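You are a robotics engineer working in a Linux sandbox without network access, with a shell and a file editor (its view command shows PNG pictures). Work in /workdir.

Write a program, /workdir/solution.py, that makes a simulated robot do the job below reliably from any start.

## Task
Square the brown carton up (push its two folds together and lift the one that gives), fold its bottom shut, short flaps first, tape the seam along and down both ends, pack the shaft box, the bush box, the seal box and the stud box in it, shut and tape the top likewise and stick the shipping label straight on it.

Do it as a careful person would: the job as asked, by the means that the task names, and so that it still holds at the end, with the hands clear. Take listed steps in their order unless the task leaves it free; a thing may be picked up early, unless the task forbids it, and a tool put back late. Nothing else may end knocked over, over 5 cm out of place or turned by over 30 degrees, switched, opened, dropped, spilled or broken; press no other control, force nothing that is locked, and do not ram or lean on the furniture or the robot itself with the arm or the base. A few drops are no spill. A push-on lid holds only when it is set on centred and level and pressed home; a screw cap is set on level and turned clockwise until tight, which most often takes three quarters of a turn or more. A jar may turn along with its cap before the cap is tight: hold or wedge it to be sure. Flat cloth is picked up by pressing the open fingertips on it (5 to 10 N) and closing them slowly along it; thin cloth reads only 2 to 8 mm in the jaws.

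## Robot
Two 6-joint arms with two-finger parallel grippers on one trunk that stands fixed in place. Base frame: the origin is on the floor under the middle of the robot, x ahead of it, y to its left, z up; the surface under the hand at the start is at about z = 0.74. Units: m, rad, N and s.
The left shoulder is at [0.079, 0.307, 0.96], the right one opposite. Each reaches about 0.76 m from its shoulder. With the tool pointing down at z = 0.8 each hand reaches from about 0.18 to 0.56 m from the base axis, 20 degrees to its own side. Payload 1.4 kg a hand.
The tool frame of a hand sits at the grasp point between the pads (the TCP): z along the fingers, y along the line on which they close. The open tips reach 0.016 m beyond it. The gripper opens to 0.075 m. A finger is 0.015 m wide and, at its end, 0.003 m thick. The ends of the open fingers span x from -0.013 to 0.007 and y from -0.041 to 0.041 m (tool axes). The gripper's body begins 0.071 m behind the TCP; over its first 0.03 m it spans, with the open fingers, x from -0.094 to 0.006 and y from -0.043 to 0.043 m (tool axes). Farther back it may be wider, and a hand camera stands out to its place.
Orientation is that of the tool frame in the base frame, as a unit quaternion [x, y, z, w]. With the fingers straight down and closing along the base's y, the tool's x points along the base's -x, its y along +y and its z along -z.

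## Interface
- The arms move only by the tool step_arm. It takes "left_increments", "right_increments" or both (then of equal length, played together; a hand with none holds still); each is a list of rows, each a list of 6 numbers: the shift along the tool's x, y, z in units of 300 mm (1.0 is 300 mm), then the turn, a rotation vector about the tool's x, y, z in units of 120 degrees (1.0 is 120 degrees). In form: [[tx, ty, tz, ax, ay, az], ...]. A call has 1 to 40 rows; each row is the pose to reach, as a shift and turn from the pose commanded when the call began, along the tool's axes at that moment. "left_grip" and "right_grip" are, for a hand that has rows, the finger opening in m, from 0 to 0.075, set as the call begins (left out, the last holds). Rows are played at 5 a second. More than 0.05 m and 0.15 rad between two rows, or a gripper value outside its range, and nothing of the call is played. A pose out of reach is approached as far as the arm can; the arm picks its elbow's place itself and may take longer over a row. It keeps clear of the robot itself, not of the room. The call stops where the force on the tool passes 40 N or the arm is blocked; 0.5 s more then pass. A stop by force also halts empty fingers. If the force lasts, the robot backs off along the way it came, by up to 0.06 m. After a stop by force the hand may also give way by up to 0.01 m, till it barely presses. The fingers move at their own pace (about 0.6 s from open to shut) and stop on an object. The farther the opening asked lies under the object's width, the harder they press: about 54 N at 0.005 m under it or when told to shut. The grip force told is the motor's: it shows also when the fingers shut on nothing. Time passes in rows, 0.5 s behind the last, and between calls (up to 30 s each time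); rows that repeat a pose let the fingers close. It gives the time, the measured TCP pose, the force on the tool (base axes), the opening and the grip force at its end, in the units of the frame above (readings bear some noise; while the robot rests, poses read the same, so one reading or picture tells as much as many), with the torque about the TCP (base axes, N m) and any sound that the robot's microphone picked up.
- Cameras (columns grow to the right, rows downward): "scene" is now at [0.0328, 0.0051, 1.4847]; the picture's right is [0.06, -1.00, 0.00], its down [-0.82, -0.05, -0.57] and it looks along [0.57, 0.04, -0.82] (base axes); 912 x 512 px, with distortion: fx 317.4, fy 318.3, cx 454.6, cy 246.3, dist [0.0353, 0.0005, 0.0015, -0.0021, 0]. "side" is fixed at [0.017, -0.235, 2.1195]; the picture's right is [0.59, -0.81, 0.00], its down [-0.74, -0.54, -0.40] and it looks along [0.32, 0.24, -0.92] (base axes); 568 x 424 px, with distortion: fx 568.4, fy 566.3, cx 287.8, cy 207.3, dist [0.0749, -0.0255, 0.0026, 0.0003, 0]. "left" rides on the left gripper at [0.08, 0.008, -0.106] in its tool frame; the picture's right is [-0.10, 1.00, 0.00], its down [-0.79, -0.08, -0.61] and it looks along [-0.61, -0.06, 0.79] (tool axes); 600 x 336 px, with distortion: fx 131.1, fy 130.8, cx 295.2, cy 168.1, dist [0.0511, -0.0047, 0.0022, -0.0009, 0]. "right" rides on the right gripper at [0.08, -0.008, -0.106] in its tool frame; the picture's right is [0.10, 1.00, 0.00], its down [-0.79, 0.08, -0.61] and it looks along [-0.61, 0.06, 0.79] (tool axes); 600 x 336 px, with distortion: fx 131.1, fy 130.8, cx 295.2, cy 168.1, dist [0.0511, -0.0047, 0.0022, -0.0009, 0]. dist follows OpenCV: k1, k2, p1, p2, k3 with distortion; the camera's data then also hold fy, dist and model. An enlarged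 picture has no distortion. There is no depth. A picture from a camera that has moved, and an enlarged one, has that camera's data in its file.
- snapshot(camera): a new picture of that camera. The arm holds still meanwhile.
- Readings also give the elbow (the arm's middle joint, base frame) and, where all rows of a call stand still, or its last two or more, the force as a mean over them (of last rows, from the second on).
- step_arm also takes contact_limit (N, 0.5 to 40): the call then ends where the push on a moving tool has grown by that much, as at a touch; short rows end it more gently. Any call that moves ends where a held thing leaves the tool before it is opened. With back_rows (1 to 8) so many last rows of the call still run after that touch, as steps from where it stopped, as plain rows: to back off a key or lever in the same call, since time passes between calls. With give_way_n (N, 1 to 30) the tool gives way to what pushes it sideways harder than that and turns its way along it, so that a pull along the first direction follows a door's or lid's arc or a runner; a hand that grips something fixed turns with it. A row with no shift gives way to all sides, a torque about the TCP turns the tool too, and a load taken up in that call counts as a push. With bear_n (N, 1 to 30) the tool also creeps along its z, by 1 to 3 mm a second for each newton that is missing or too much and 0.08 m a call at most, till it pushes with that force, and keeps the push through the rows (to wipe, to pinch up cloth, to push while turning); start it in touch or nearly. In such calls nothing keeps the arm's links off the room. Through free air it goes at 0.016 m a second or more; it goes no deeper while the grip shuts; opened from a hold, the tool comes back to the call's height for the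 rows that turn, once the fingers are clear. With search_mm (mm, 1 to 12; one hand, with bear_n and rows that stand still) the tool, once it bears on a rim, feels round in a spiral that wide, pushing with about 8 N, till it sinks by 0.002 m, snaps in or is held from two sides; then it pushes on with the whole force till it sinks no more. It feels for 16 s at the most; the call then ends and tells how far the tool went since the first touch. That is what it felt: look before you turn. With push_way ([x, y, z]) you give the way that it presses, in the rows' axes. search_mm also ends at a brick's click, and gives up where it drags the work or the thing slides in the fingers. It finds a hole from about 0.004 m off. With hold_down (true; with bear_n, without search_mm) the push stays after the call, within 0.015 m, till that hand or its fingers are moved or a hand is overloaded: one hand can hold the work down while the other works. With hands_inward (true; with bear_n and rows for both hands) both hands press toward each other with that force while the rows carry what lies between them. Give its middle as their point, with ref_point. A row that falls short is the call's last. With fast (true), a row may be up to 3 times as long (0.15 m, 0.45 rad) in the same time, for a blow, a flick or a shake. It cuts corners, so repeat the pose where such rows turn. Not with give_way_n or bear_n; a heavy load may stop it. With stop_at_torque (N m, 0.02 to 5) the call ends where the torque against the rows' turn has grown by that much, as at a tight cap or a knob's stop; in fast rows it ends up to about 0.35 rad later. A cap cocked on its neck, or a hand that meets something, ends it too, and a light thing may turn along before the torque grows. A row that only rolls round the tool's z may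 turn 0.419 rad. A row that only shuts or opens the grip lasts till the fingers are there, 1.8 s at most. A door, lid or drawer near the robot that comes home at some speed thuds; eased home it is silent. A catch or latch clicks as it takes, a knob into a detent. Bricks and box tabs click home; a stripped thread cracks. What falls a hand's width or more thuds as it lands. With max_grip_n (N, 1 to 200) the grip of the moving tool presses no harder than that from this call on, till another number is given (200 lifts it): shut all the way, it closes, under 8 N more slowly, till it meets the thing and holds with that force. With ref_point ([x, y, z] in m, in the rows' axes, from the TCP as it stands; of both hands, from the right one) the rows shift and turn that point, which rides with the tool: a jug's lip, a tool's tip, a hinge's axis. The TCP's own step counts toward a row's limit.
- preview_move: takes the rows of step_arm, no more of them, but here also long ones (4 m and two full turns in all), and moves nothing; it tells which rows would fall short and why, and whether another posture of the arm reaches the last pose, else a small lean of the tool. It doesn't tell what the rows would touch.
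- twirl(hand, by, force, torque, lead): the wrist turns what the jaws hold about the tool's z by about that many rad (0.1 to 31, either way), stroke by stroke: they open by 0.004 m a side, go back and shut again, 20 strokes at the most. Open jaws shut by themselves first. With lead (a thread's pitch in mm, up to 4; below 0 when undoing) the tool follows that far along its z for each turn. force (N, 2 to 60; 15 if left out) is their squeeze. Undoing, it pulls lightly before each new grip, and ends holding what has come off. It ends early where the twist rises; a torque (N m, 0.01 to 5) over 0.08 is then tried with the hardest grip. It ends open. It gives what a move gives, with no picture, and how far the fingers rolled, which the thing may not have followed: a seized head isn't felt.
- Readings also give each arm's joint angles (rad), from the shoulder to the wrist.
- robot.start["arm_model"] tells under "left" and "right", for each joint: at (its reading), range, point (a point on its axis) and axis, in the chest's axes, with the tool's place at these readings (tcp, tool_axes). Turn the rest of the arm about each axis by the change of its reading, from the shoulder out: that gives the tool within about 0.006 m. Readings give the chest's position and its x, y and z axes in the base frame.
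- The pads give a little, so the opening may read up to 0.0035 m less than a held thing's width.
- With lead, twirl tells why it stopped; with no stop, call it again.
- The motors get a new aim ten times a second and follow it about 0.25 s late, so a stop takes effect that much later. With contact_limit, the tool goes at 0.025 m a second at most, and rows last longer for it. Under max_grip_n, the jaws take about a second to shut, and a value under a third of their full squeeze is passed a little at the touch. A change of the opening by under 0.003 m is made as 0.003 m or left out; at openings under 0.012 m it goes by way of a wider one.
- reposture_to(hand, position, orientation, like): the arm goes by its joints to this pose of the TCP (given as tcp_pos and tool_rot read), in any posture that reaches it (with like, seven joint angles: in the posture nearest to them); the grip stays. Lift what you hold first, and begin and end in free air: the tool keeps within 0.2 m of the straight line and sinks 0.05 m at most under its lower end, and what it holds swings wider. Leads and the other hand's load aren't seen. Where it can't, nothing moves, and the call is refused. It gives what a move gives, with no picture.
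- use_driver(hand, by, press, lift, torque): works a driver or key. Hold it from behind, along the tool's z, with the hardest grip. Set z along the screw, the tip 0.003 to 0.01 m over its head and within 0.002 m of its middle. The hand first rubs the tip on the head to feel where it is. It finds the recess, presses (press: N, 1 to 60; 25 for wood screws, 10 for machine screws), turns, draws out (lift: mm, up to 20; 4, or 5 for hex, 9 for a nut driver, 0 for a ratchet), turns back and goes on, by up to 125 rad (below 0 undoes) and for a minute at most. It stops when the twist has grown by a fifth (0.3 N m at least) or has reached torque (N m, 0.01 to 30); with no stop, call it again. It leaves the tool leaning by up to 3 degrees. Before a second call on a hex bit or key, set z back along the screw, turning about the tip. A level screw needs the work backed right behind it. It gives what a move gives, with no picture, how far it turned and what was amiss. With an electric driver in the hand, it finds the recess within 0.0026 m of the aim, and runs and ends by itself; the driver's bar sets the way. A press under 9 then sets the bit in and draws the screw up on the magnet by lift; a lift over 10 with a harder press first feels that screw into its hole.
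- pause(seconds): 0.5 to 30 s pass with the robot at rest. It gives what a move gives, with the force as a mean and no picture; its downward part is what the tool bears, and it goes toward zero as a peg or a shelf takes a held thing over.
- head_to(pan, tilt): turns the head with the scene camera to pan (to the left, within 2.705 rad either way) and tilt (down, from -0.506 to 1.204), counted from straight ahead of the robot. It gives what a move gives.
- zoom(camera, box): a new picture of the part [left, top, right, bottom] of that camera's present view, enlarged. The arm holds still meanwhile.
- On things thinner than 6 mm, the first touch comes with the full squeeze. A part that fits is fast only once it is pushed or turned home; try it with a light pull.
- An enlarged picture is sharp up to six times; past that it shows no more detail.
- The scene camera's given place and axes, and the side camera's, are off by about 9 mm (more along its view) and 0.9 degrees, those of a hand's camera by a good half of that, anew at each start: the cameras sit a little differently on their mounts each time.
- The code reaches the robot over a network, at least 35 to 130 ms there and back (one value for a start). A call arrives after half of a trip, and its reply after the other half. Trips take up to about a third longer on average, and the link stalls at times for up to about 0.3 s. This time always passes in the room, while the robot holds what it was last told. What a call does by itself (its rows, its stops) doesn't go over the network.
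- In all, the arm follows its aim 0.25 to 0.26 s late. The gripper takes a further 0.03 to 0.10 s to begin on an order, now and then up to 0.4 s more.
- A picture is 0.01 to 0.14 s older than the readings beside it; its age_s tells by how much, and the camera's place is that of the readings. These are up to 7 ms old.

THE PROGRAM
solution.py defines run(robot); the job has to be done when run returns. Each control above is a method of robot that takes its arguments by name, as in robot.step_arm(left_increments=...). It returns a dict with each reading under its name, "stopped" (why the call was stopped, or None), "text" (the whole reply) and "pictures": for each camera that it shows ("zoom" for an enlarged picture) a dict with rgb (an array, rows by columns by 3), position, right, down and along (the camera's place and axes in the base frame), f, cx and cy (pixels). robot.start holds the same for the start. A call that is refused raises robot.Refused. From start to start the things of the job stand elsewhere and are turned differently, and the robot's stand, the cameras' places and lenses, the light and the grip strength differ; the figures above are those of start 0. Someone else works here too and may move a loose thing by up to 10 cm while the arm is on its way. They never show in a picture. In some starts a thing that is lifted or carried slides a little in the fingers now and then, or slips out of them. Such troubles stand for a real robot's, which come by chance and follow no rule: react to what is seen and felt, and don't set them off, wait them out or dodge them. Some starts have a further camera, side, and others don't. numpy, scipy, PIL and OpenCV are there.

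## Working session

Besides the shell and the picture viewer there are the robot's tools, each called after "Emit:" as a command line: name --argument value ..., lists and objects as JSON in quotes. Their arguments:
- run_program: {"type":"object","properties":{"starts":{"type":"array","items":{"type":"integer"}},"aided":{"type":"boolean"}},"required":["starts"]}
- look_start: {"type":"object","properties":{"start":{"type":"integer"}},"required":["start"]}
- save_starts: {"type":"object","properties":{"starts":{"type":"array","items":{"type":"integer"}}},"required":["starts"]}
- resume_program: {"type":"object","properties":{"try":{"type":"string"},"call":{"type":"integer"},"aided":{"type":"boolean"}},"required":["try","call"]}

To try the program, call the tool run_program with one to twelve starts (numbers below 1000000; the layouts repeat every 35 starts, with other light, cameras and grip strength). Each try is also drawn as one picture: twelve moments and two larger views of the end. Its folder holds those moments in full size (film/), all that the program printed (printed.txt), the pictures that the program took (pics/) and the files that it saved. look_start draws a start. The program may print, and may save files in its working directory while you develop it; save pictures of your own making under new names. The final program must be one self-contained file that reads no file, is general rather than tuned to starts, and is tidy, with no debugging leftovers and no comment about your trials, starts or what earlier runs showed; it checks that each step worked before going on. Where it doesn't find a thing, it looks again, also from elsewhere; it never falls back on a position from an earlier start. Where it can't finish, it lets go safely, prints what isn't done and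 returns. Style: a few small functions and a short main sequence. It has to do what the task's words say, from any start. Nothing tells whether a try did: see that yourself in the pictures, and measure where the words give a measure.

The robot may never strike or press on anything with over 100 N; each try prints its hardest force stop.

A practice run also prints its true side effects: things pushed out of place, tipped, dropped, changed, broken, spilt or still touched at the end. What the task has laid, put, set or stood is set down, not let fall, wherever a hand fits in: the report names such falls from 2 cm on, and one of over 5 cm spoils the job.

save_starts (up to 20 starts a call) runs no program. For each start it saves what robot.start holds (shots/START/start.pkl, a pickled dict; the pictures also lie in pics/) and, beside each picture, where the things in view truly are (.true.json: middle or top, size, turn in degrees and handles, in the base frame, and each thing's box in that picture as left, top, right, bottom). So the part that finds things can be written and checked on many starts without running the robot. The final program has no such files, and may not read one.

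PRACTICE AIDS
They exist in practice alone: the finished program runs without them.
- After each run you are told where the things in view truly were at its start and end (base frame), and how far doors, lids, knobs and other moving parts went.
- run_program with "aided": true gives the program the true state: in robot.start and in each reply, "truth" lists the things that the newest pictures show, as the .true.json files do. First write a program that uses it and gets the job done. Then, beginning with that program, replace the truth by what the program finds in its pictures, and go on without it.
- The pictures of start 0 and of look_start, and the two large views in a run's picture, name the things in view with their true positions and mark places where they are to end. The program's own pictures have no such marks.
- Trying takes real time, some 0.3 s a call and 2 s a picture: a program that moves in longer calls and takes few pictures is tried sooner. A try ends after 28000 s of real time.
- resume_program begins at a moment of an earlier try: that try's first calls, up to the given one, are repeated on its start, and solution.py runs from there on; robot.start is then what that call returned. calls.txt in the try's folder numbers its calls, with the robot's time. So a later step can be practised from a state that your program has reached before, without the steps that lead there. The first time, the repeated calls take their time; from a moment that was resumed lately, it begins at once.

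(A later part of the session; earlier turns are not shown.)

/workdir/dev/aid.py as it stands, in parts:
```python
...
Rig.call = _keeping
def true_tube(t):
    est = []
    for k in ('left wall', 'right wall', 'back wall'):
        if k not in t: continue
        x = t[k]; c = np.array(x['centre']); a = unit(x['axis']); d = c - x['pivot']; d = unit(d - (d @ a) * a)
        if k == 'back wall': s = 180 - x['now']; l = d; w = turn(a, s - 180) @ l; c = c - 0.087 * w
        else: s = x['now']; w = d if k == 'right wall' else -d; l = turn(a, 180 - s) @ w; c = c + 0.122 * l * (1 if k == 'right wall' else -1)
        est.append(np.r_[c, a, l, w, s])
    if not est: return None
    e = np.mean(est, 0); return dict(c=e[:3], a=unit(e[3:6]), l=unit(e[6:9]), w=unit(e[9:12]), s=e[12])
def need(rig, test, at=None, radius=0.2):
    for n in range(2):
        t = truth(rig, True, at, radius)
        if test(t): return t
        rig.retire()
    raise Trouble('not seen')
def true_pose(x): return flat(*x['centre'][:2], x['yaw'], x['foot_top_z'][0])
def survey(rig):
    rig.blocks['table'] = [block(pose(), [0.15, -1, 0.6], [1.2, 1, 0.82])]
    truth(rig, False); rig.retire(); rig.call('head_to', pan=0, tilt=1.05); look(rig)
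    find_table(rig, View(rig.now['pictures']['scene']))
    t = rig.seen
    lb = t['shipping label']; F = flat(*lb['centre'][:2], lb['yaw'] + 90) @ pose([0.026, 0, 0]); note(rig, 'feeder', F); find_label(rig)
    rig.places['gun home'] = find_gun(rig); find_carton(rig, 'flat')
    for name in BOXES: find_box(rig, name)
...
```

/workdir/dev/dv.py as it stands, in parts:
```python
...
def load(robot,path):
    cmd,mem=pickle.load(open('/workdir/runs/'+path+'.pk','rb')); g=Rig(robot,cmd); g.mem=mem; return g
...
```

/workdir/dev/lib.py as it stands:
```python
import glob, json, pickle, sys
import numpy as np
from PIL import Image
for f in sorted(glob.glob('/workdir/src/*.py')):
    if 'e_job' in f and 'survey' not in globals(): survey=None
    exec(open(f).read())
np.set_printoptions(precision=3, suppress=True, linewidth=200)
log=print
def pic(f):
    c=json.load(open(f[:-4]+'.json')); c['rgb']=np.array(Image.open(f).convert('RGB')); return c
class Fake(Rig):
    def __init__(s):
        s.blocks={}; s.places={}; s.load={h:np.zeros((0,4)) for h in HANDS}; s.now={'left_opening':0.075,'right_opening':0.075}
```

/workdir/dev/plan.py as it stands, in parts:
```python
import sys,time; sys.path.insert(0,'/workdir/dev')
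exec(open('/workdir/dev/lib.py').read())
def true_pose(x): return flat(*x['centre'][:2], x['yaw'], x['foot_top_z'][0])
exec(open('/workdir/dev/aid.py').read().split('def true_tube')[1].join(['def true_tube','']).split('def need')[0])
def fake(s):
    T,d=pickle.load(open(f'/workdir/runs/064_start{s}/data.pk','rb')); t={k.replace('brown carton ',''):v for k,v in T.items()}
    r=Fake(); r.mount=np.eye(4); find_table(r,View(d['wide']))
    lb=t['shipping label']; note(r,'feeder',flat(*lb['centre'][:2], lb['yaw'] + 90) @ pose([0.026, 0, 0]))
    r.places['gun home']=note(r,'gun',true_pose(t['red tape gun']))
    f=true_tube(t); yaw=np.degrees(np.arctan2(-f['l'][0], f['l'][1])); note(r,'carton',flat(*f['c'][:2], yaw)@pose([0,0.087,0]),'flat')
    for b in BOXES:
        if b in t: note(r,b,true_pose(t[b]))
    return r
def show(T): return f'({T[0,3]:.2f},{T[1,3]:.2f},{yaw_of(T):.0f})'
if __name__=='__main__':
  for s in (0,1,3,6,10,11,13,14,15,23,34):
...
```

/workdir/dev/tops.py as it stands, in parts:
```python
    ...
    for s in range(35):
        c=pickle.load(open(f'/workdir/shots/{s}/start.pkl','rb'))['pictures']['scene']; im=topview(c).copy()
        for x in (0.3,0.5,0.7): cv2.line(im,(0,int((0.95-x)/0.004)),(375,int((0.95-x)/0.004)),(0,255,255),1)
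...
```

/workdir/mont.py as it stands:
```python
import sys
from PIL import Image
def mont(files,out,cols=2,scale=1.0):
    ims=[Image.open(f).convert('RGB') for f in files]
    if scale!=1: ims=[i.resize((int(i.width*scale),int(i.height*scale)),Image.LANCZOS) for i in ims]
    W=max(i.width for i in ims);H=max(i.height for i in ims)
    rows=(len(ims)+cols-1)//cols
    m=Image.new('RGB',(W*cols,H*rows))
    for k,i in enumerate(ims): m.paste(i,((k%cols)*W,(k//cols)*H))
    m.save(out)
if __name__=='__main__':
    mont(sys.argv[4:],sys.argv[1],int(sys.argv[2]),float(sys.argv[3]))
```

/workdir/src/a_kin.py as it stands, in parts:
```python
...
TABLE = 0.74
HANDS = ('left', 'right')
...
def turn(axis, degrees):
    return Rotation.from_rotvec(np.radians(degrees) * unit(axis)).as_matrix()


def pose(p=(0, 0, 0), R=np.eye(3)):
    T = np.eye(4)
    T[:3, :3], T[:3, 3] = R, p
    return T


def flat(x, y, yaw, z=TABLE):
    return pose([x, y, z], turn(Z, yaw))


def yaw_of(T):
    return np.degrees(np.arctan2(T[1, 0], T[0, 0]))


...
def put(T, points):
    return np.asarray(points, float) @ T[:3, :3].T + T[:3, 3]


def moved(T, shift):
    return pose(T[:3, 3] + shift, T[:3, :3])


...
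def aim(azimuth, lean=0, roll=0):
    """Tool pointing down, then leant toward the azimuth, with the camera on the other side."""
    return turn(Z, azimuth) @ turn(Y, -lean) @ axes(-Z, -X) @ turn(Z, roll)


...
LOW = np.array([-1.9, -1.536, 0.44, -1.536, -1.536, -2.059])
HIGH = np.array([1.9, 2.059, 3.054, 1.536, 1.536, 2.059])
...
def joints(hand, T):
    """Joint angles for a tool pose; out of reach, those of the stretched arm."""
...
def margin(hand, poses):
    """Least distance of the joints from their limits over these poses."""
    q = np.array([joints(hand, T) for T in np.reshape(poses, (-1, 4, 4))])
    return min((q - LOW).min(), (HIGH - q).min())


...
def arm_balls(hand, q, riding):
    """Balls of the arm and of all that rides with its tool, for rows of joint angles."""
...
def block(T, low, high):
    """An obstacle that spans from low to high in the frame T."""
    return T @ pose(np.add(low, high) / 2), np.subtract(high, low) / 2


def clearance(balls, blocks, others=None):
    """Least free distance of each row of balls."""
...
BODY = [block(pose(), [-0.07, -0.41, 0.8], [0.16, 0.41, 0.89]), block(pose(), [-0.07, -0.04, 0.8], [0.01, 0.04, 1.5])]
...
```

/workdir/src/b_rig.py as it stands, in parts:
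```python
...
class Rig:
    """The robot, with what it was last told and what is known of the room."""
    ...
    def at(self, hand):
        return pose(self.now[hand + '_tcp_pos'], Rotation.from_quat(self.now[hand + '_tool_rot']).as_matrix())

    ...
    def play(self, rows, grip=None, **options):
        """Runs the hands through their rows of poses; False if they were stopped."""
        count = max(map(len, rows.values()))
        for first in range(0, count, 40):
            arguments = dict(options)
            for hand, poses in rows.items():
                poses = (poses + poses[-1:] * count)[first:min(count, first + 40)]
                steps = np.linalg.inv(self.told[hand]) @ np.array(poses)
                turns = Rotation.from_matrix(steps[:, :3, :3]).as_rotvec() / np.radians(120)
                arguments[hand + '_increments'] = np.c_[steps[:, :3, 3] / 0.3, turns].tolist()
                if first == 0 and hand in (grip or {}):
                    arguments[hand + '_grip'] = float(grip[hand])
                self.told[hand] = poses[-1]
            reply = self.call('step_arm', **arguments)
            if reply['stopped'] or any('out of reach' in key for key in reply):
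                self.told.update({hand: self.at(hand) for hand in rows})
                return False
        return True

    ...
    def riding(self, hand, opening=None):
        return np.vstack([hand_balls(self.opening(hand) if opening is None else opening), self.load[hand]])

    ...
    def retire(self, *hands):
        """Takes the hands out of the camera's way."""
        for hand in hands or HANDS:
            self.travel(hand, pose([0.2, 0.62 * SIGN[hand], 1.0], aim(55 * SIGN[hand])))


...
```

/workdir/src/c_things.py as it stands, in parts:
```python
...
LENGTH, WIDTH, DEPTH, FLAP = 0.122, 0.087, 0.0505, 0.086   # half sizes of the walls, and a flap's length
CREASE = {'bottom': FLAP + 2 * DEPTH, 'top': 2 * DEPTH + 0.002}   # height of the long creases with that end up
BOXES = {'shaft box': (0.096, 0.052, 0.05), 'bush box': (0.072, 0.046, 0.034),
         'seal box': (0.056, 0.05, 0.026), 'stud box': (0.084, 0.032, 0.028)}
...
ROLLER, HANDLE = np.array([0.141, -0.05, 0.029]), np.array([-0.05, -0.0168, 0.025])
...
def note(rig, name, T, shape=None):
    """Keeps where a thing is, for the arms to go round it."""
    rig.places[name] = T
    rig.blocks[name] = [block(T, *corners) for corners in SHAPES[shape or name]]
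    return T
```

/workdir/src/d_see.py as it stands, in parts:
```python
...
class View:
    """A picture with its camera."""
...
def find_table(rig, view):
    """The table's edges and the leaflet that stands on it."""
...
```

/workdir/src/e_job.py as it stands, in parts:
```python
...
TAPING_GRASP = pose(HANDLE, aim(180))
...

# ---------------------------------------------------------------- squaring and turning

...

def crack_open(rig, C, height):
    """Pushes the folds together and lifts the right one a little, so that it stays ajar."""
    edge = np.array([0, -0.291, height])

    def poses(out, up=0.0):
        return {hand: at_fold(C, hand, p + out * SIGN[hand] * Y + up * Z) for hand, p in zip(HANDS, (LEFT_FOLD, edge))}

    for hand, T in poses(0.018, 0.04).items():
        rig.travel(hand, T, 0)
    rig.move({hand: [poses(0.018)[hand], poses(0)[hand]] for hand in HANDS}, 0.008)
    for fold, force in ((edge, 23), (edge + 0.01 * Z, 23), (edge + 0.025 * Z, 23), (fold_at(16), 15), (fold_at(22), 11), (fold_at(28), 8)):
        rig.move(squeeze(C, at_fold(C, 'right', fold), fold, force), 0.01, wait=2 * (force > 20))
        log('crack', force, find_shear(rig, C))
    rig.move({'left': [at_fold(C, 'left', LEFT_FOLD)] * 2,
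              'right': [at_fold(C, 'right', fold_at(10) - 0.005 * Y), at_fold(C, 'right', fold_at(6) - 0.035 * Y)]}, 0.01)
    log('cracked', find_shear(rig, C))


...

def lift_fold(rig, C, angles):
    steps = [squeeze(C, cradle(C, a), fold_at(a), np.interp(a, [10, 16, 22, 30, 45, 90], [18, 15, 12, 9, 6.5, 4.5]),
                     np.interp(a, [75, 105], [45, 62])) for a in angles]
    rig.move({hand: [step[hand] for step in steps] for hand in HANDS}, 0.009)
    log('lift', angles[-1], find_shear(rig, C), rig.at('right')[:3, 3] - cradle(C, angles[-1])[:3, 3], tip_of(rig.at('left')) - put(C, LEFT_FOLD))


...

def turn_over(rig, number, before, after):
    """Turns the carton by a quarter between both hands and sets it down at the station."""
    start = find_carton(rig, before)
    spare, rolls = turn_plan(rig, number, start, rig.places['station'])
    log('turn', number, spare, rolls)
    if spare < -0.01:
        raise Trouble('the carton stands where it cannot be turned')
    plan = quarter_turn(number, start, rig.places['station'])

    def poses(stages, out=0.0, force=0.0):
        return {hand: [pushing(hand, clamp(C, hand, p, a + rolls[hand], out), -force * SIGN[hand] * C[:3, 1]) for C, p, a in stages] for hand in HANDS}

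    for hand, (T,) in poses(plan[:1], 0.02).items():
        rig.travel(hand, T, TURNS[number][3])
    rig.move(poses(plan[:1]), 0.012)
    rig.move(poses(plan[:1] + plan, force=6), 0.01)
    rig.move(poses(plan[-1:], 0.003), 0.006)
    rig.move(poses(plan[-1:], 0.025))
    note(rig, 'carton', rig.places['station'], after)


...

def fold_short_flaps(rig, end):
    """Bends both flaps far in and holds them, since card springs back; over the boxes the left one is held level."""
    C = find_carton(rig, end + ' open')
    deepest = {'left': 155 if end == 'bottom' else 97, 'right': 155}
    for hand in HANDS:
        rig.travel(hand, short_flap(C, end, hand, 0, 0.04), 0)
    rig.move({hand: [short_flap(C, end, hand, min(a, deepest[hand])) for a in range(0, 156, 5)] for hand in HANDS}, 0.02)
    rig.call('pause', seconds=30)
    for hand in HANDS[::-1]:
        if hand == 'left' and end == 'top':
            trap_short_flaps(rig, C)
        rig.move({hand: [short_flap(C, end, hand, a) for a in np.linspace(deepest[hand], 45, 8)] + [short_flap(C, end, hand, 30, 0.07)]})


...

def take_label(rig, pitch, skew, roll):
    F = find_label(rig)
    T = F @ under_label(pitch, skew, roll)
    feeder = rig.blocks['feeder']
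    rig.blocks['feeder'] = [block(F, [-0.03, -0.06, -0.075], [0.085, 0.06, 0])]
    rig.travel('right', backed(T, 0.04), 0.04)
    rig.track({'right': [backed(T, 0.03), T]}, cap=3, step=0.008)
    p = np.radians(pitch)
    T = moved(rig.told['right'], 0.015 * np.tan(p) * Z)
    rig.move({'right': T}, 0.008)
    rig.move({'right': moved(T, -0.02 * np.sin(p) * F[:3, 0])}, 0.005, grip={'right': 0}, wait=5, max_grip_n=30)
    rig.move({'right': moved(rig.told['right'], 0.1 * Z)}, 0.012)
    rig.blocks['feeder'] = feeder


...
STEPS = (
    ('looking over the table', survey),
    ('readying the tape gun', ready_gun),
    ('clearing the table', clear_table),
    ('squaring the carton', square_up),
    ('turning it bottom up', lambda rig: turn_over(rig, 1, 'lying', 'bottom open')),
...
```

```bash
cd /workdir && python3 mont.py v/a.png 2 0.8 runs/069_start15/fail.png runs/069_start1/fail.png runs/069_start3/fail.png runs/069_start32/fail.png; grep "box" runs/069_start3/o.txt | cut -c1-100 | head -30; grep -h STOP runs/069_start15/o.txt; sed -n 58,66p runs/069_start15/calls.txt | cut -c1-250
```

```text
shaft box [0.618, 0.419, 0.765] 118.0 0
bush box [0.628, 0.264, 0.757] 91.0 0
seal box [0.397, 0.472, 0.753] -53.0 0
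stud box [0.478, 0.339, 0.754] -141.0 0
shaft box [0.618, 0.419, 0.765] 118.0 0
bush box [0.628, 0.264, 0.757] 91.0 0
seal box [0.397, 0.472, 0.753] -53.0 0
stud box [0.478, 0.339, 0.754] -141.0 0
shaft box [0.618, 0.419, 0.765] 118.0 0
bush box [0.628, 0.264, 0.757] 91.0 0
seal box [0.397, 0.472, 0.753] -53.0 0
stud box [0.524, 0.376, 0.754] 121.0 0
shaft box [0.618, 0.419, 0.765] 118.0 0
bush box [0.579, 0.274, 0.757] 122.0 0
seal box [0.397, 0.472, 0.753] -53.0 0
stud box [0.524, 0.376, 0.754] 121.0 0
shaft box [0.618, 0.419, 0.765] 118.0 0
bush box [0.573, 0.275, 0.757] 123.0 0
seal box [0.397, 0.472, 0.753] -53.0 0
stud box [0.524, 0.376, 0.754] 121.0 0
shaft box [0.618, 0.419, 0.765] 118.0 0
bush box [0.567, 0.276, 0.757] 123.0 0
seal box [0.397, 0.472, 0.753] -53.0 0
stud box [0.524, 0.376, 0.754] 121.0 0
shaft box [0.618, 0.419, 0.765] 118.0 0
bush box [0.56, 0.277, 0.757] 123.0 0
seal box [0.397, 0.472, 0.753] -53.0 0
stud box [0.524, 0.376, 0.754] 121.0 0
shaft box [0.618, 0.419, 0.765] 118.0 0
bush box [0.553, 0.278, 0.757] 124.0 0
  STOP 59 stopped in row 6 (right hand): the held thing left the tool; the commanded pose is now the measured  []
  STOP 63 stopped in row 3 (left hand): the arm was blocked (hand on something outside); the commanded pose is []
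58 107.7 s step_arm
59 110.1 s step_arm
60 112.5 s step_arm
61 114.1 s step_arm
62 144.8 s pause
63 145.8 s step_arm
64 147.4 s step_arm
65 147.5 s snapshot
```

View /workdir/v/a.png

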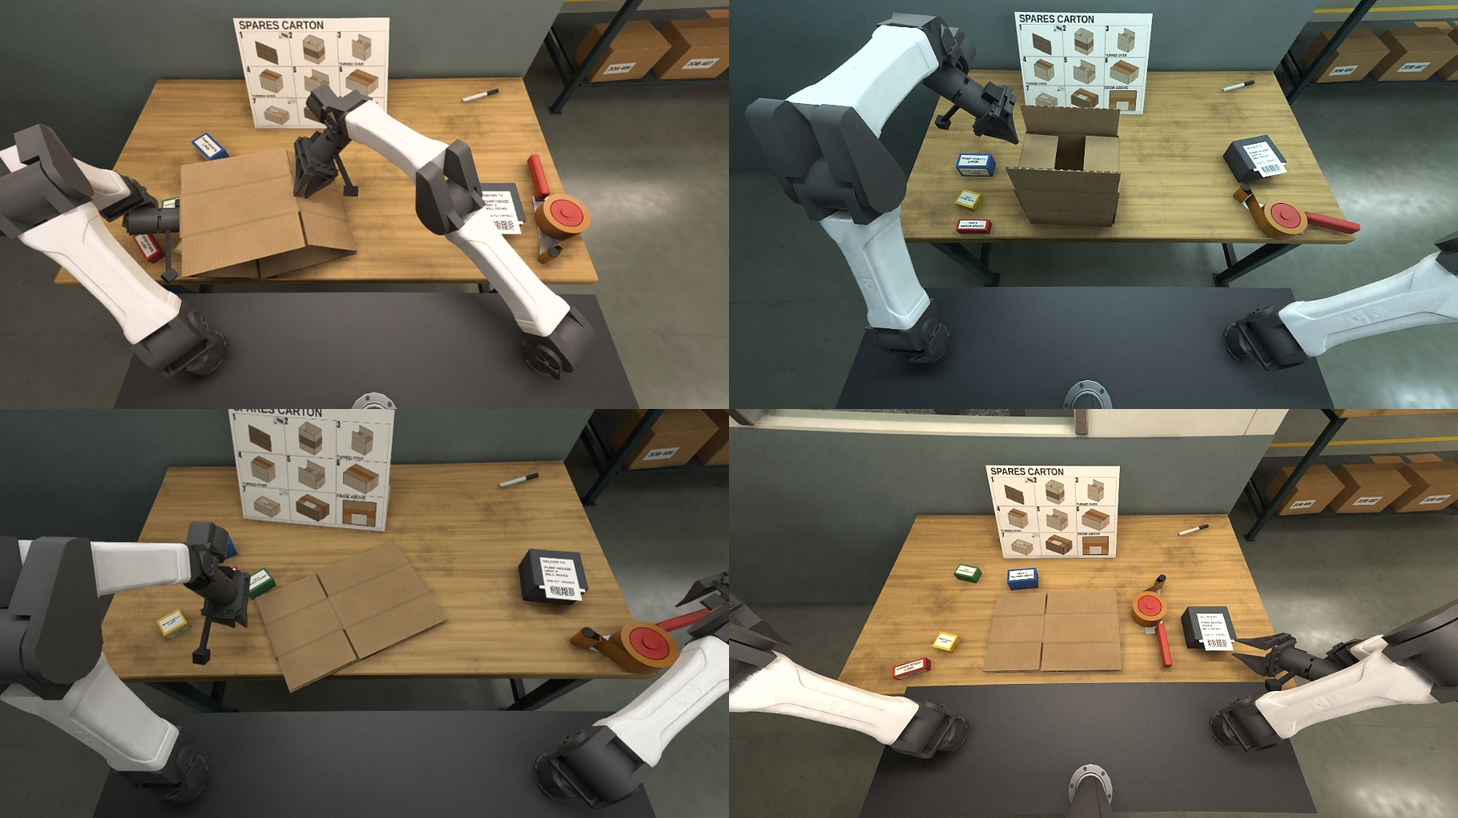

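```bash
cd /workdir && python3 - <<'EOF'
import pickle
L=pickle.load(open('dev/layouts.pk','rb'))
print(type(L), list(L[0].keys()) if isinstance(L[0],dict) else L[0])
for s in range(35):
    t=L[s]; ks=[k for k in ('shaft box','bush box','seal box','stud box','red tape gun','shipping label') if k not in t]
    print(s, 'missing',ks, 'walls',[k for k in t if 'wall' in k or k=='brown carton'][:2]) if ks or not any('wall' in k for k in t) else None
EOF
cat dev/x_data.py; ls shots/5 shots/5/pics; ls runs | tail -30 | tr '\n' ' '
```

```text
<class 'dict'> ['brown carton', 'shaft box', 'brown carton inside', 'bush box', 'seal box', 'stud box', 'shipping label', 'brown carton back bottom flap', 'brown carton front bottom flap', 'brown carton left bottom flap', 'brown carton back wall', 'brown carton left wall', 'red tape gun', 'brown carton left top flap', 'brown carton back top flap', 'brown carton front top flap']
17 missing ['red tape gun'] walls ['brown carton back wall', 'brown carton left wall']
21 missing ['red tape gun'] walls ['brown carton back wall', 'brown carton left wall']
def record(rig):
    T = {x['name']: x for x in rig.now['truth']}; data = {}
    def keep(name):
        T.update({x['name']: x for x in rig.now.get('truth', [])}); data[name] = next(iter(rig.now['pictures'].values()))
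    rig.blocks['table'] = [block(pose(), [0.15, -1, 0.6], [1.2, 1, 0.82])]
    rig.retire(); rig.call('head_to', pan=0, tilt=1.2); look(rig); keep('steep')
    for k, p in enumerate(([0.16, 0.41], [0.16, -0.41], [-0.03, 0])): look(rig, np.r_[p, 0.89], 0.09); keep(f'plate{k}')
    rig.call('head_to', pan=0, tilt=1.05); look(rig); keep('wide')
    look(rig, np.array([0.45, -0.35, 0.78]), 0.22); keep('right'); look(rig, np.array([0.46, 0.06, 0.75]), 0.22); keep('flat')
    look(rig, np.array([0.48, 0.5, 0.76]), 0.22); keep('left')
    for k, r in (('red tape gun', 0.16), ('shipping label', 0.1), *((b, 0.08) for b in BOXES)):
        if k in T: look(rig, np.array(T[k]['centre']), r); keep(k)
    pickle.dump((T, data), open('data.pk', 'wb'))
STEPS = (('record', record),)
shots/5:
pics
start.pkl

shots/5/pics:
000_left.json
000_left.png
000_left.true.json
000_right.json
000_right.png
000_right.true.json
000_scene.json
000_scene.png
000_scene.true.json
000_side.json
000_side.png
000_side.true.json
061_start31 062_start25 063_start25 064_start0 064_start1 064_start10 064_start11 064_start13 064_start14 064_start15 064_start21 064_start23 064_start3 064_start34 064_start6 065_start1 066_start1 067_start1 068_start1 068_start11 068_start15 068_start3 068_start32 068_start9 069_start1 069_start11 069_start12 069_start15 069_start3 069_start32 
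```

```bash
cd /workdir && cat > dev/dry.py <<'EOF'
"""dry.py [noise] layouts... : runs the job on an ideal robot and reports reach and clearance."""
import sys, time, traceback, inspect
exec(open('/workdir/dev/lib.py').read())
exec('def true_tube' + open('/workdir/dev/aid.py').read().split('def true_tube')[1].split('def need')[0])
def true_pose(x): return flat(*x['centre'][:2], x['yaw'], x['foot_top_z'][0])
def show(T): return f'({T[0,3]:.2f},{T[1,3]:.2f},{yaw_of(T):.0f})'
LAY = pickle.load(open('/workdir/dev/layouts.pk', 'rb'))
class Robot:
    def __init__(s, start):
        s.start = start; s.T = {h: pose(start[h + '_tcp_pos'], Rotation.from_quat(start[h + '_tool_rot']).as_matrix()) for h in HANDS}
        s.open = {h: 0.075 for h in HANDS}; s.t = 0; s.width = 0; s.worst = {}; s.cpu = time.process_time()
    def reply(s):
        r = {'stopped': None, 'time': s.t}
        for h in HANDS: r.update({h + '_tcp_pos': s.T[h][:3, 3], h + '_tool_rot': Rotation.from_matrix(s.T[h][:3, :3]).as_quat(), h + '_opening': s.open[h]})
        return r
    def flag(s, what, v):
        who = [f.function for f in inspect.stack(0)[2:9] if f.function not in ('call', 'play', 'move', 'step_arm', 'track', 'shift', '<lambda>', 'grip', 'wrapped')][:2]
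        k = (what, '<'.join(who)); s.worst[k] = min(v, s.worst.get(k, 9))
    def step_arm(s, **a):
        rows = {}
        for h in HANDS:
            if h + '_grip' in a: s.open[h] = max(a[h + '_grip'], s.width if a[h + '_grip'] == 0 else 0)
            if h + '_increments' not in a: continue
            inc = np.array(a[h + '_increments']); P = [s.T[h] @ pose(r[:3] * 0.3, Rotation.from_rotvec(r[3:] * np.radians(120)).as_matrix()) for r in inc]
            if any(d > 0.05 or g > 0.15 for d, g in map(gap, [s.T[h]] + P, P)): s.flag('STEP', -1)
            rows[h] = P; s.T[h] = P[-1]; n = len(P)
        balls = {}
        for h in HANDS:
            q = np.array([joints(h, T) for T in rows.get(h, [s.T[h]])]); balls[h] = arm_balls(h, q, s.rig.riding(h, s.open[h]))
            if h not in rows: continue
            m = np.minimum(q - LOW, HIGH - q).min(0)
            if m.min() < 0.0: s.flag(f'{h[0]} joint{m.argmin() + 1}', m.min())
            for name, bl in [('body', BODY)] + list(s.rig.blocks.items()):
                if name in ('carton', 'table') or name == s.target: continue
                c = clearance(balls[h], bl).min()
                if c < (0.012 if name == 'body' else 0.0): s.flag(f'{h[0]} {name}', c)
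        c = min(clearance(balls['left'][min(i, len(balls['left']) - 1)][None], [], balls['right'][min(i, len(balls['right']) - 1)])[0] for i in range(0, n, 2))
        if c < 0.005: s.flag('arms', c)
        s.t += n / 5 + 0.6; return s.reply()
    def pause(s, seconds): s.t += seconds; return s.reply()
    def head_to(s, **a): s.t += 1; return s.reply()
def jitter(T, d, a): return pose(T[:3, 3] + NOISE * np.r_[RNG.uniform(-d, d, 2), 0], turn(Z, NOISE * RNG.uniform(-a, a)) @ T[:3, :3])
def find_gun(rig): return note(rig, 'gun', rig.places['gun'])
def find_box(rig, name): return note(rig, name, rig.places[name])
def find_carton(rig, shape): return note(rig, 'carton', rig.places['carton'], shape)
def find_shear(rig, C): return rig.shear
def find_roller(rig): return put(rig.at('right') @ np.linalg.inv(TAPING_GRASP), ROLLER)
def roller_report(*a): return ''
def find_label(rig): return rig.places['label']
def find_held_label(rig, P): return P
def wrap_fn(name, before=None, after=None):
    f = globals()[name]
    def wrapped(rig, *a, **k):
        if before: before(rig, *a)
        r = f(rig, *a, **k)
        if after: after(rig, *a)
        return r
    globals()[name] = wrapped
def _p(rig, hand, name, grasp, width, *a): rig.robot.width = width; rig.robot.target = name; rig.robot.count[name] = rig.robot.count.get(name, 0) + 1
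wrap_fn('pick', _p, lambda rig, *a: setattr(rig.robot, 'width', 0))
def _d(rig, start, goal, *a):
    rig.robot.count['drag'] = rig.robot.count.get('drag', 0) + 1; rig.places['carton'] = jitter(goal, 0.015, 3)
wrap_fn('drag', None, _d)
wrap_fn('turn_over', None, lambda rig, *a: rig.places.update(carton=jitter(rig.places['carton'], 0.008, 3)))
wrap_fn('crack_open', None, lambda rig, *a: setattr(rig, 'shear', 45))
wrap_fn('lift_fold', None, lambda rig, C, angles: setattr(rig, 'shear', min(90, angles[-1])))
wrap_fn('fold_short_flaps', None, lambda rig, *a: rig.places.update(carton=jitter(rig.places['carton'], 0.015, 3)))
if 'slide_box' in globals():
    def _s(rig, name, place, *a): rig.robot.count['slide'] = rig.robot.count.get('slide', 0) + 1; note(rig, name, jitter(place, 0.01, 8))
    wrap_fn('slide_box', lambda rig, name, *a: setattr(rig.robot, 'target', name), _s)
wrap_fn('take_label', lambda rig, *a: setattr(rig.robot, 'target', 'feeder'))
def setup(s):
    start = pickle.load(open(f'/workdir/shots/{s}/start.pkl', 'rb')); robot = Robot(start); rig = robot.rig = Rig(robot); robot.target = None; robot.count = {}
    t = {k.replace('brown carton ', ''): v for k, v in LAY[s].items()}
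    fs = glob.glob(f'/workdir/runs/064_start{s}/data.pk')
    if fs: T, d = pickle.load(open(fs[0], 'rb')); t.update({k.replace('brown carton ', ''): v for k, v in T.items()}); find_table(rig, View(d['wide']))
    else:
        near, right, left, foot, a, b = TABLES[s]
        rig.table = block(pose(), [near, right, -2], [near + 0.7, left, 0]); rig.blocks['table'] = [block(pose(), [near - 0.02, right, 0.6], [1.2, left, TABLE])]
        rig.blocks['leaflet'] = [block(pose([foot - 0.005, 0, TABLE], turn(Y, 12)), [0, a - 0.01, 0], [0.12, b + 0.01, 0.29])]
    lb = t['shipping label']; rig.places['label'] = flat(*lb['centre'][:2], lb['yaw'] + 90, 0.815); note(rig, 'feeder', flat(*lb['centre'][:2], lb['yaw'] + 90) @ pose([0.026, 0, 0]))
    f = true_tube(t); C = note(rig, 'carton', flat(*f['c'][:2], np.degrees(np.arctan2(-f['l'][0], f['l'][1]))) @ pose([0, 0.087, 0]), 'flat')
    rig.places['gun home'] = note(rig, 'gun', true_pose(t['red tape gun']) if 'red tape gun' in t else flat(lb['centre'][0] + 0.05, lb['centre'][1] + 0.17, 0))
    for b in BOXES: note(rig, b, true_pose(t[b]))
    rig.retire(); rig.shear = 0
    return rig
TABLES = pickle.load(open('/workdir/dev/tables.pk', 'rb'))
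log = lambda *a: 0
if __name__ == '__main__':
    NOISE = float(sys.argv[1]); last = int(sys.argv[2])
    for s in map(int, sys.argv[3:]) if sys.argv[3:] else range(35):
        RNG = np.random.default_rng(s); t0 = time.process_time(); rig = setup(s); err = ''
        for i, (name, step) in list(enumerate(STEPS))[1:last + 1]:
            rig.robot.target = None
            try: step(rig)
            except Trouble as e: err = f'FAIL {i} {e} @' + '<'.join(f.name for f in traceback.extract_tb(e.__traceback__)[::-1][:4] if f.name != 'wrapped'); break
        R = rig.robot
        print(s, f't {R.t:.0f} cpu {time.process_time() - t0:.0f}', {k[:4]: v for k, v in R.count.items()}, *(show(rig.places[k]) for k in ('squaring', 'station') if k in rig.places), err,
              '; '.join(f'{k[0]} {v:.3f} {k[1]}' for k, v in R.worst.items()), flush=True)
EOF
cat > /tmp/t2.py <<'EOF'
exec(open('/workdir/dev/lib.py').read())
out={}
for s in range(35):
    st=pickle.load(open(f'/workdir/shots/{s}/start.pkl','rb')); r=Fake(); got=[]
    log=lambda *a: got.append(a)
    try:
        find_table(r,View(st['pictures']['scene'])); a=got[0]; out[s]=(a[1],*a[2],a[4],a[5],a[6]); print(s,np.array(out[s]))
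    except Exception as e: print(s,'fail',e)
pickle.dump(out,open('/workdir/dev/tables.pk','wb'))
EOF
python3 /tmp/t2.py
```

```text
0 [ 0.252 -0.334  0.75   0.664  0.226  0.406]
1 [ 0.32  -0.526  0.57   0.804 -0.046  0.246]
2 [ 0.272 -0.522  0.606  0.624 -0.778 -0.394]
3 [ 0.272 -0.434  0.63   0.74   0.154  0.358]
4 [ 0.2   -0.45   0.602  0.592  0.058  0.27 ]
5 [ 0.264 -0.394  0.666  0.752  0.174  0.338]
6 [ 0.22  -0.378  0.718  0.652 -0.525 -0.35 ]
7 [ 0.268 -0.582  0.59   0.624 -0.838 -0.522]
8 [ 0.204 -0.63   0.71   0.752 -0.106  0.322]
9 [ 0.228 -0.51   0.598  0.58  -0.827 -0.458]
10 [ 0.308 -0.35   0.626  0.66  -0.49  -0.114]
11 [ 0.216 -0.462  0.606  0.572 -0.765 -0.422]
12 [ 0.184 -0.326  0.706  0.568  0.198  0.43 ]
13 [ 0.308  0.086  0.754  0.66  -0.226  0.118]
14 [ 0.216 -0.334  0.666  0.664  0.234  0.389]
15 [ 0.224 -0.382  0.658  0.584 -0.546 -0.342]
16 [ 0.208 -0.558  0.546  0.564 -0.814 -0.558]
17 [0.292 0.022 0.65  0.752 0.19  0.358]
18 [ 0.188 -0.358  0.654  0.544 -0.571  0.214]
19 [ 0.2   -0.586  0.626  0.62   0.014  0.17 ]
20 [ 0.26  -0.294  0.654  0.616 -0.414  0.006]
21 [ 0.364 -0.046  0.598  0.848 -0.15   0.274]
22 [ 0.224 -0.454  0.602  0.576 -0.738 -0.378]
23 [ 0.256  0.001  0.73   0.608 -0.582 -0.238]
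24 [ 0.208 -0.386  0.674  0.569 -0.616 -0.406]
25 [ 0.176 -0.406  0.622  0.548 -0.574 -0.386]
26 [ 0.232 -0.004  0.614  0.584 -0.642 -0.258]
27 [ 0.256 -0.299  0.714  0.612 -0.478  0.334]
28 [ 0.208 -0.562  0.71   0.688 -0.082  0.342]
29 [ 0.264 -0.39   0.594  0.619 -0.582 -0.242]
30 [ 0.296  0.068  0.71   0.648 -0.302  0.055]
31 [ 0.232 -0.346  0.614  0.596 -0.503 -0.289]
32 [ 0.208 -0.346  0.762  0.576 -0.494 -0.267]
33 [ 0.208 -0.482  0.578  0.564 -0.702 -0.374]
34 [ 0.22  -0.322  0.778  0.58  -0.478 -0.27 ]
```

```bash
cd /workdir && cat > /tmp/t2.py <<'EOF'
import pickle
T=pickle.load(open('/workdir/dev/tables.pk','rb')); out={}
for s,(near,r,l,f,a,b) in T.items():
    l=min(l,0.75); c=l-0.645+0.1; out[s]=(near,l-1.29,l,near+0.46,c-0.21,c+0.21)
out[12]=(0.18,-0.578,0.71,0.572,0,0.43); out[32]=(0.2,-0.566,0.714,0.664,-0.08,0.342)
pickle.dump(out,open('/workdir/dev/tables.pk','wb'))
EOF
python3 /tmp/t2.py; cat > /tmp/t3.py <<'EOF'
exec(open('/workdir/dev/lib.py').read())
def pinch(C,end,along,lean,skew=0): return C @ pose([WIDTH, along, CREASE[end] + 0.073], aim(-90, lean))
for end in CREASE:
  for C in (flat(0.447,0.049,-3.5),flat(0.48,0.03,4),flat(0.39,0.12,17),flat(0.39,0.03,-4),flat(0.45,-0.03,55),flat(0.51,-0.03,55),flat(0.42,-0.03,45)):
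    print(end,C[:2,3],round(yaw_of(C)))
    for along in (0,0.06,0.1):
        print('   ',along,[f"{margin('left',[pinch(C,end,along,lean),moved(pinch(C,end,along,lean),0.04*Z)]):.2f}" for lean in (15,30,40,50,62,75)])
EOF
python3 /tmp/t3.py
```

```text
bottom [0.447 0.049] -4
    0 ['-0.25', '-0.20', '-0.20', '-0.20', '-0.20', '0.27']
    0.06 ['-0.30', '-0.25', '-0.22', '-0.20', '-0.20', '-0.20']
    0.1 ['-0.32', '-0.30', '-0.29', '-0.29', '-0.32', '-0.42']
bottom [0.48 0.03] 4
    0 ['-0.20', '-0.20', '-0.20', '-0.20', '-0.20', '0.36']
    0.06 ['-0.24', '-0.20', '-0.20', '-0.20', '-0.20', '0.28']
    0.1 ['-0.27', '-0.21', '-0.20', '-0.20', '-0.20', '0.25']
bottom [0.39 0.12] 17
    0 ['-0.30', '0.13', '0.34', '0.54', '0.58', '0.38']
    0.06 ['-0.10', '0.13', '0.27', '0.40', '0.50', '0.28']
    0.1 ['-0.06', '0.10', '0.20', '0.28', '0.38', '0.23']
bottom [0.39 0.03] -4
    0 ['-0.27', '-0.20', '-0.20', '0.18', '0.49', '0.31']
    0.06 ['-0.32', '-0.26', '-0.23', '0.06', '0.24', '0.24']
    0.1 ['-0.36', '-0.32', '-0.21', '-0.06', '0.03', '0.04']
bottom [ 0.45 -0.03] 55
    0 ['-0.20', '0.02', '0.64', '0.98', '1.19', '0.94']
    0.06 ['-0.20', '0.45', '0.76', '1.05', '0.95', '0.71']
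    0.1 ['0.06', '0.51', '0.78', '1.05', '0.81', '0.57']
bottom [ 0.51 -0.03] 55
    0 ['-0.20', '-0.20', '-0.04', '0.63', '1.02', '1.15']
    0.06 ['-0.20', '0.15', '0.67', '1.00', '1.17', '0.92']
    0.1 ['-0.20', '0.41', '0.74', '1.04', '1.01', '0.77']
bottom [ 0.42 -0.03] 45
    0 ['-0.20', '0.20', '0.66', '0.99', '1.17', '0.92']
    0.06 ['-0.22', '0.45', '0.74', '1.03', '0.94', '0.70']
    0.1 ['0.08', '0.50', '0.76', '1.02', '0.81', '0.57']
top [0.447 0.049] -4
    0 ['-0.20', '-0.20', '-0.20', '0.16', '0.47', '0.27']
    0.06 ['-0.20', '-0.20', '-0.20', '0.14', '0.27', '0.23']
    0.1 ['-0.20', '-0.20', '-0.20', '0.01', '0.05', '-0.07']
top [0.48 0.03] 4
    0 ['-0.20', '-0.20', '-0.20', '-0.20', '0.44', '0.36']
    0.06 ['-0.20', '-0.20', '-0.20', '0.16', '0.49', '0.28']
    0.1 ['-0.20', '-0.20', '-0.20', '0.22', '0.42', '0.25']
top [0.39 0.12] 17
    0 ['0.25', '0.51', '0.69', '0.78', '0.58', '0.38']
    0.06 ['0.31', '0.49', '0.61', '0.72', '0.50', '0.28']
    0.1 ['0.32', '0.46', '0.54', '0.61', '0.47', '0.23']
top [0.39 0.03] -4
    0 ['-0.20', '0.21', '0.41', '0.59', '0.52', '0.31']
    0.06 ['0.01', '0.23', '0.35', '0.46', '0.47', '0.24']
    0.1 ['0.07', '0.21', '0.29', '0.35', '0.39', '0.23']
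top [ 0.45 -0.03] 55
    0 ['-0.20', '0.67', '1.01', '1.24', '1.00', '0.74']
    0.06 ['0.35', '0.80', '1.09', '0.96', '0.74', '0.55']
    0.1 ['0.45', '0.85', '1.00', '0.80', '0.58', '0.39']
top [ 0.51 -0.03] 55
    0 ['-0.20', '-0.02', '0.64', '0.97', '1.27', '0.84']
    0.06 ['-0.20', '0.69', '1.01', '1.21', '0.98', '0.74']
    0.1 ['0.29', '0.77', '1.07', '1.03', '0.80', '0.61']
top [ 0.42 -0.03] 45
    0 ['-0.20', '0.69', '1.01', '1.21', '0.97', '0.74']
    0.06 ['0.37', '0.80', '1.07', '0.95', '0.73', '0.54']
    0.1 ['0.46', '0.83', '0.99', '0.80', '0.58', '0.39']
```

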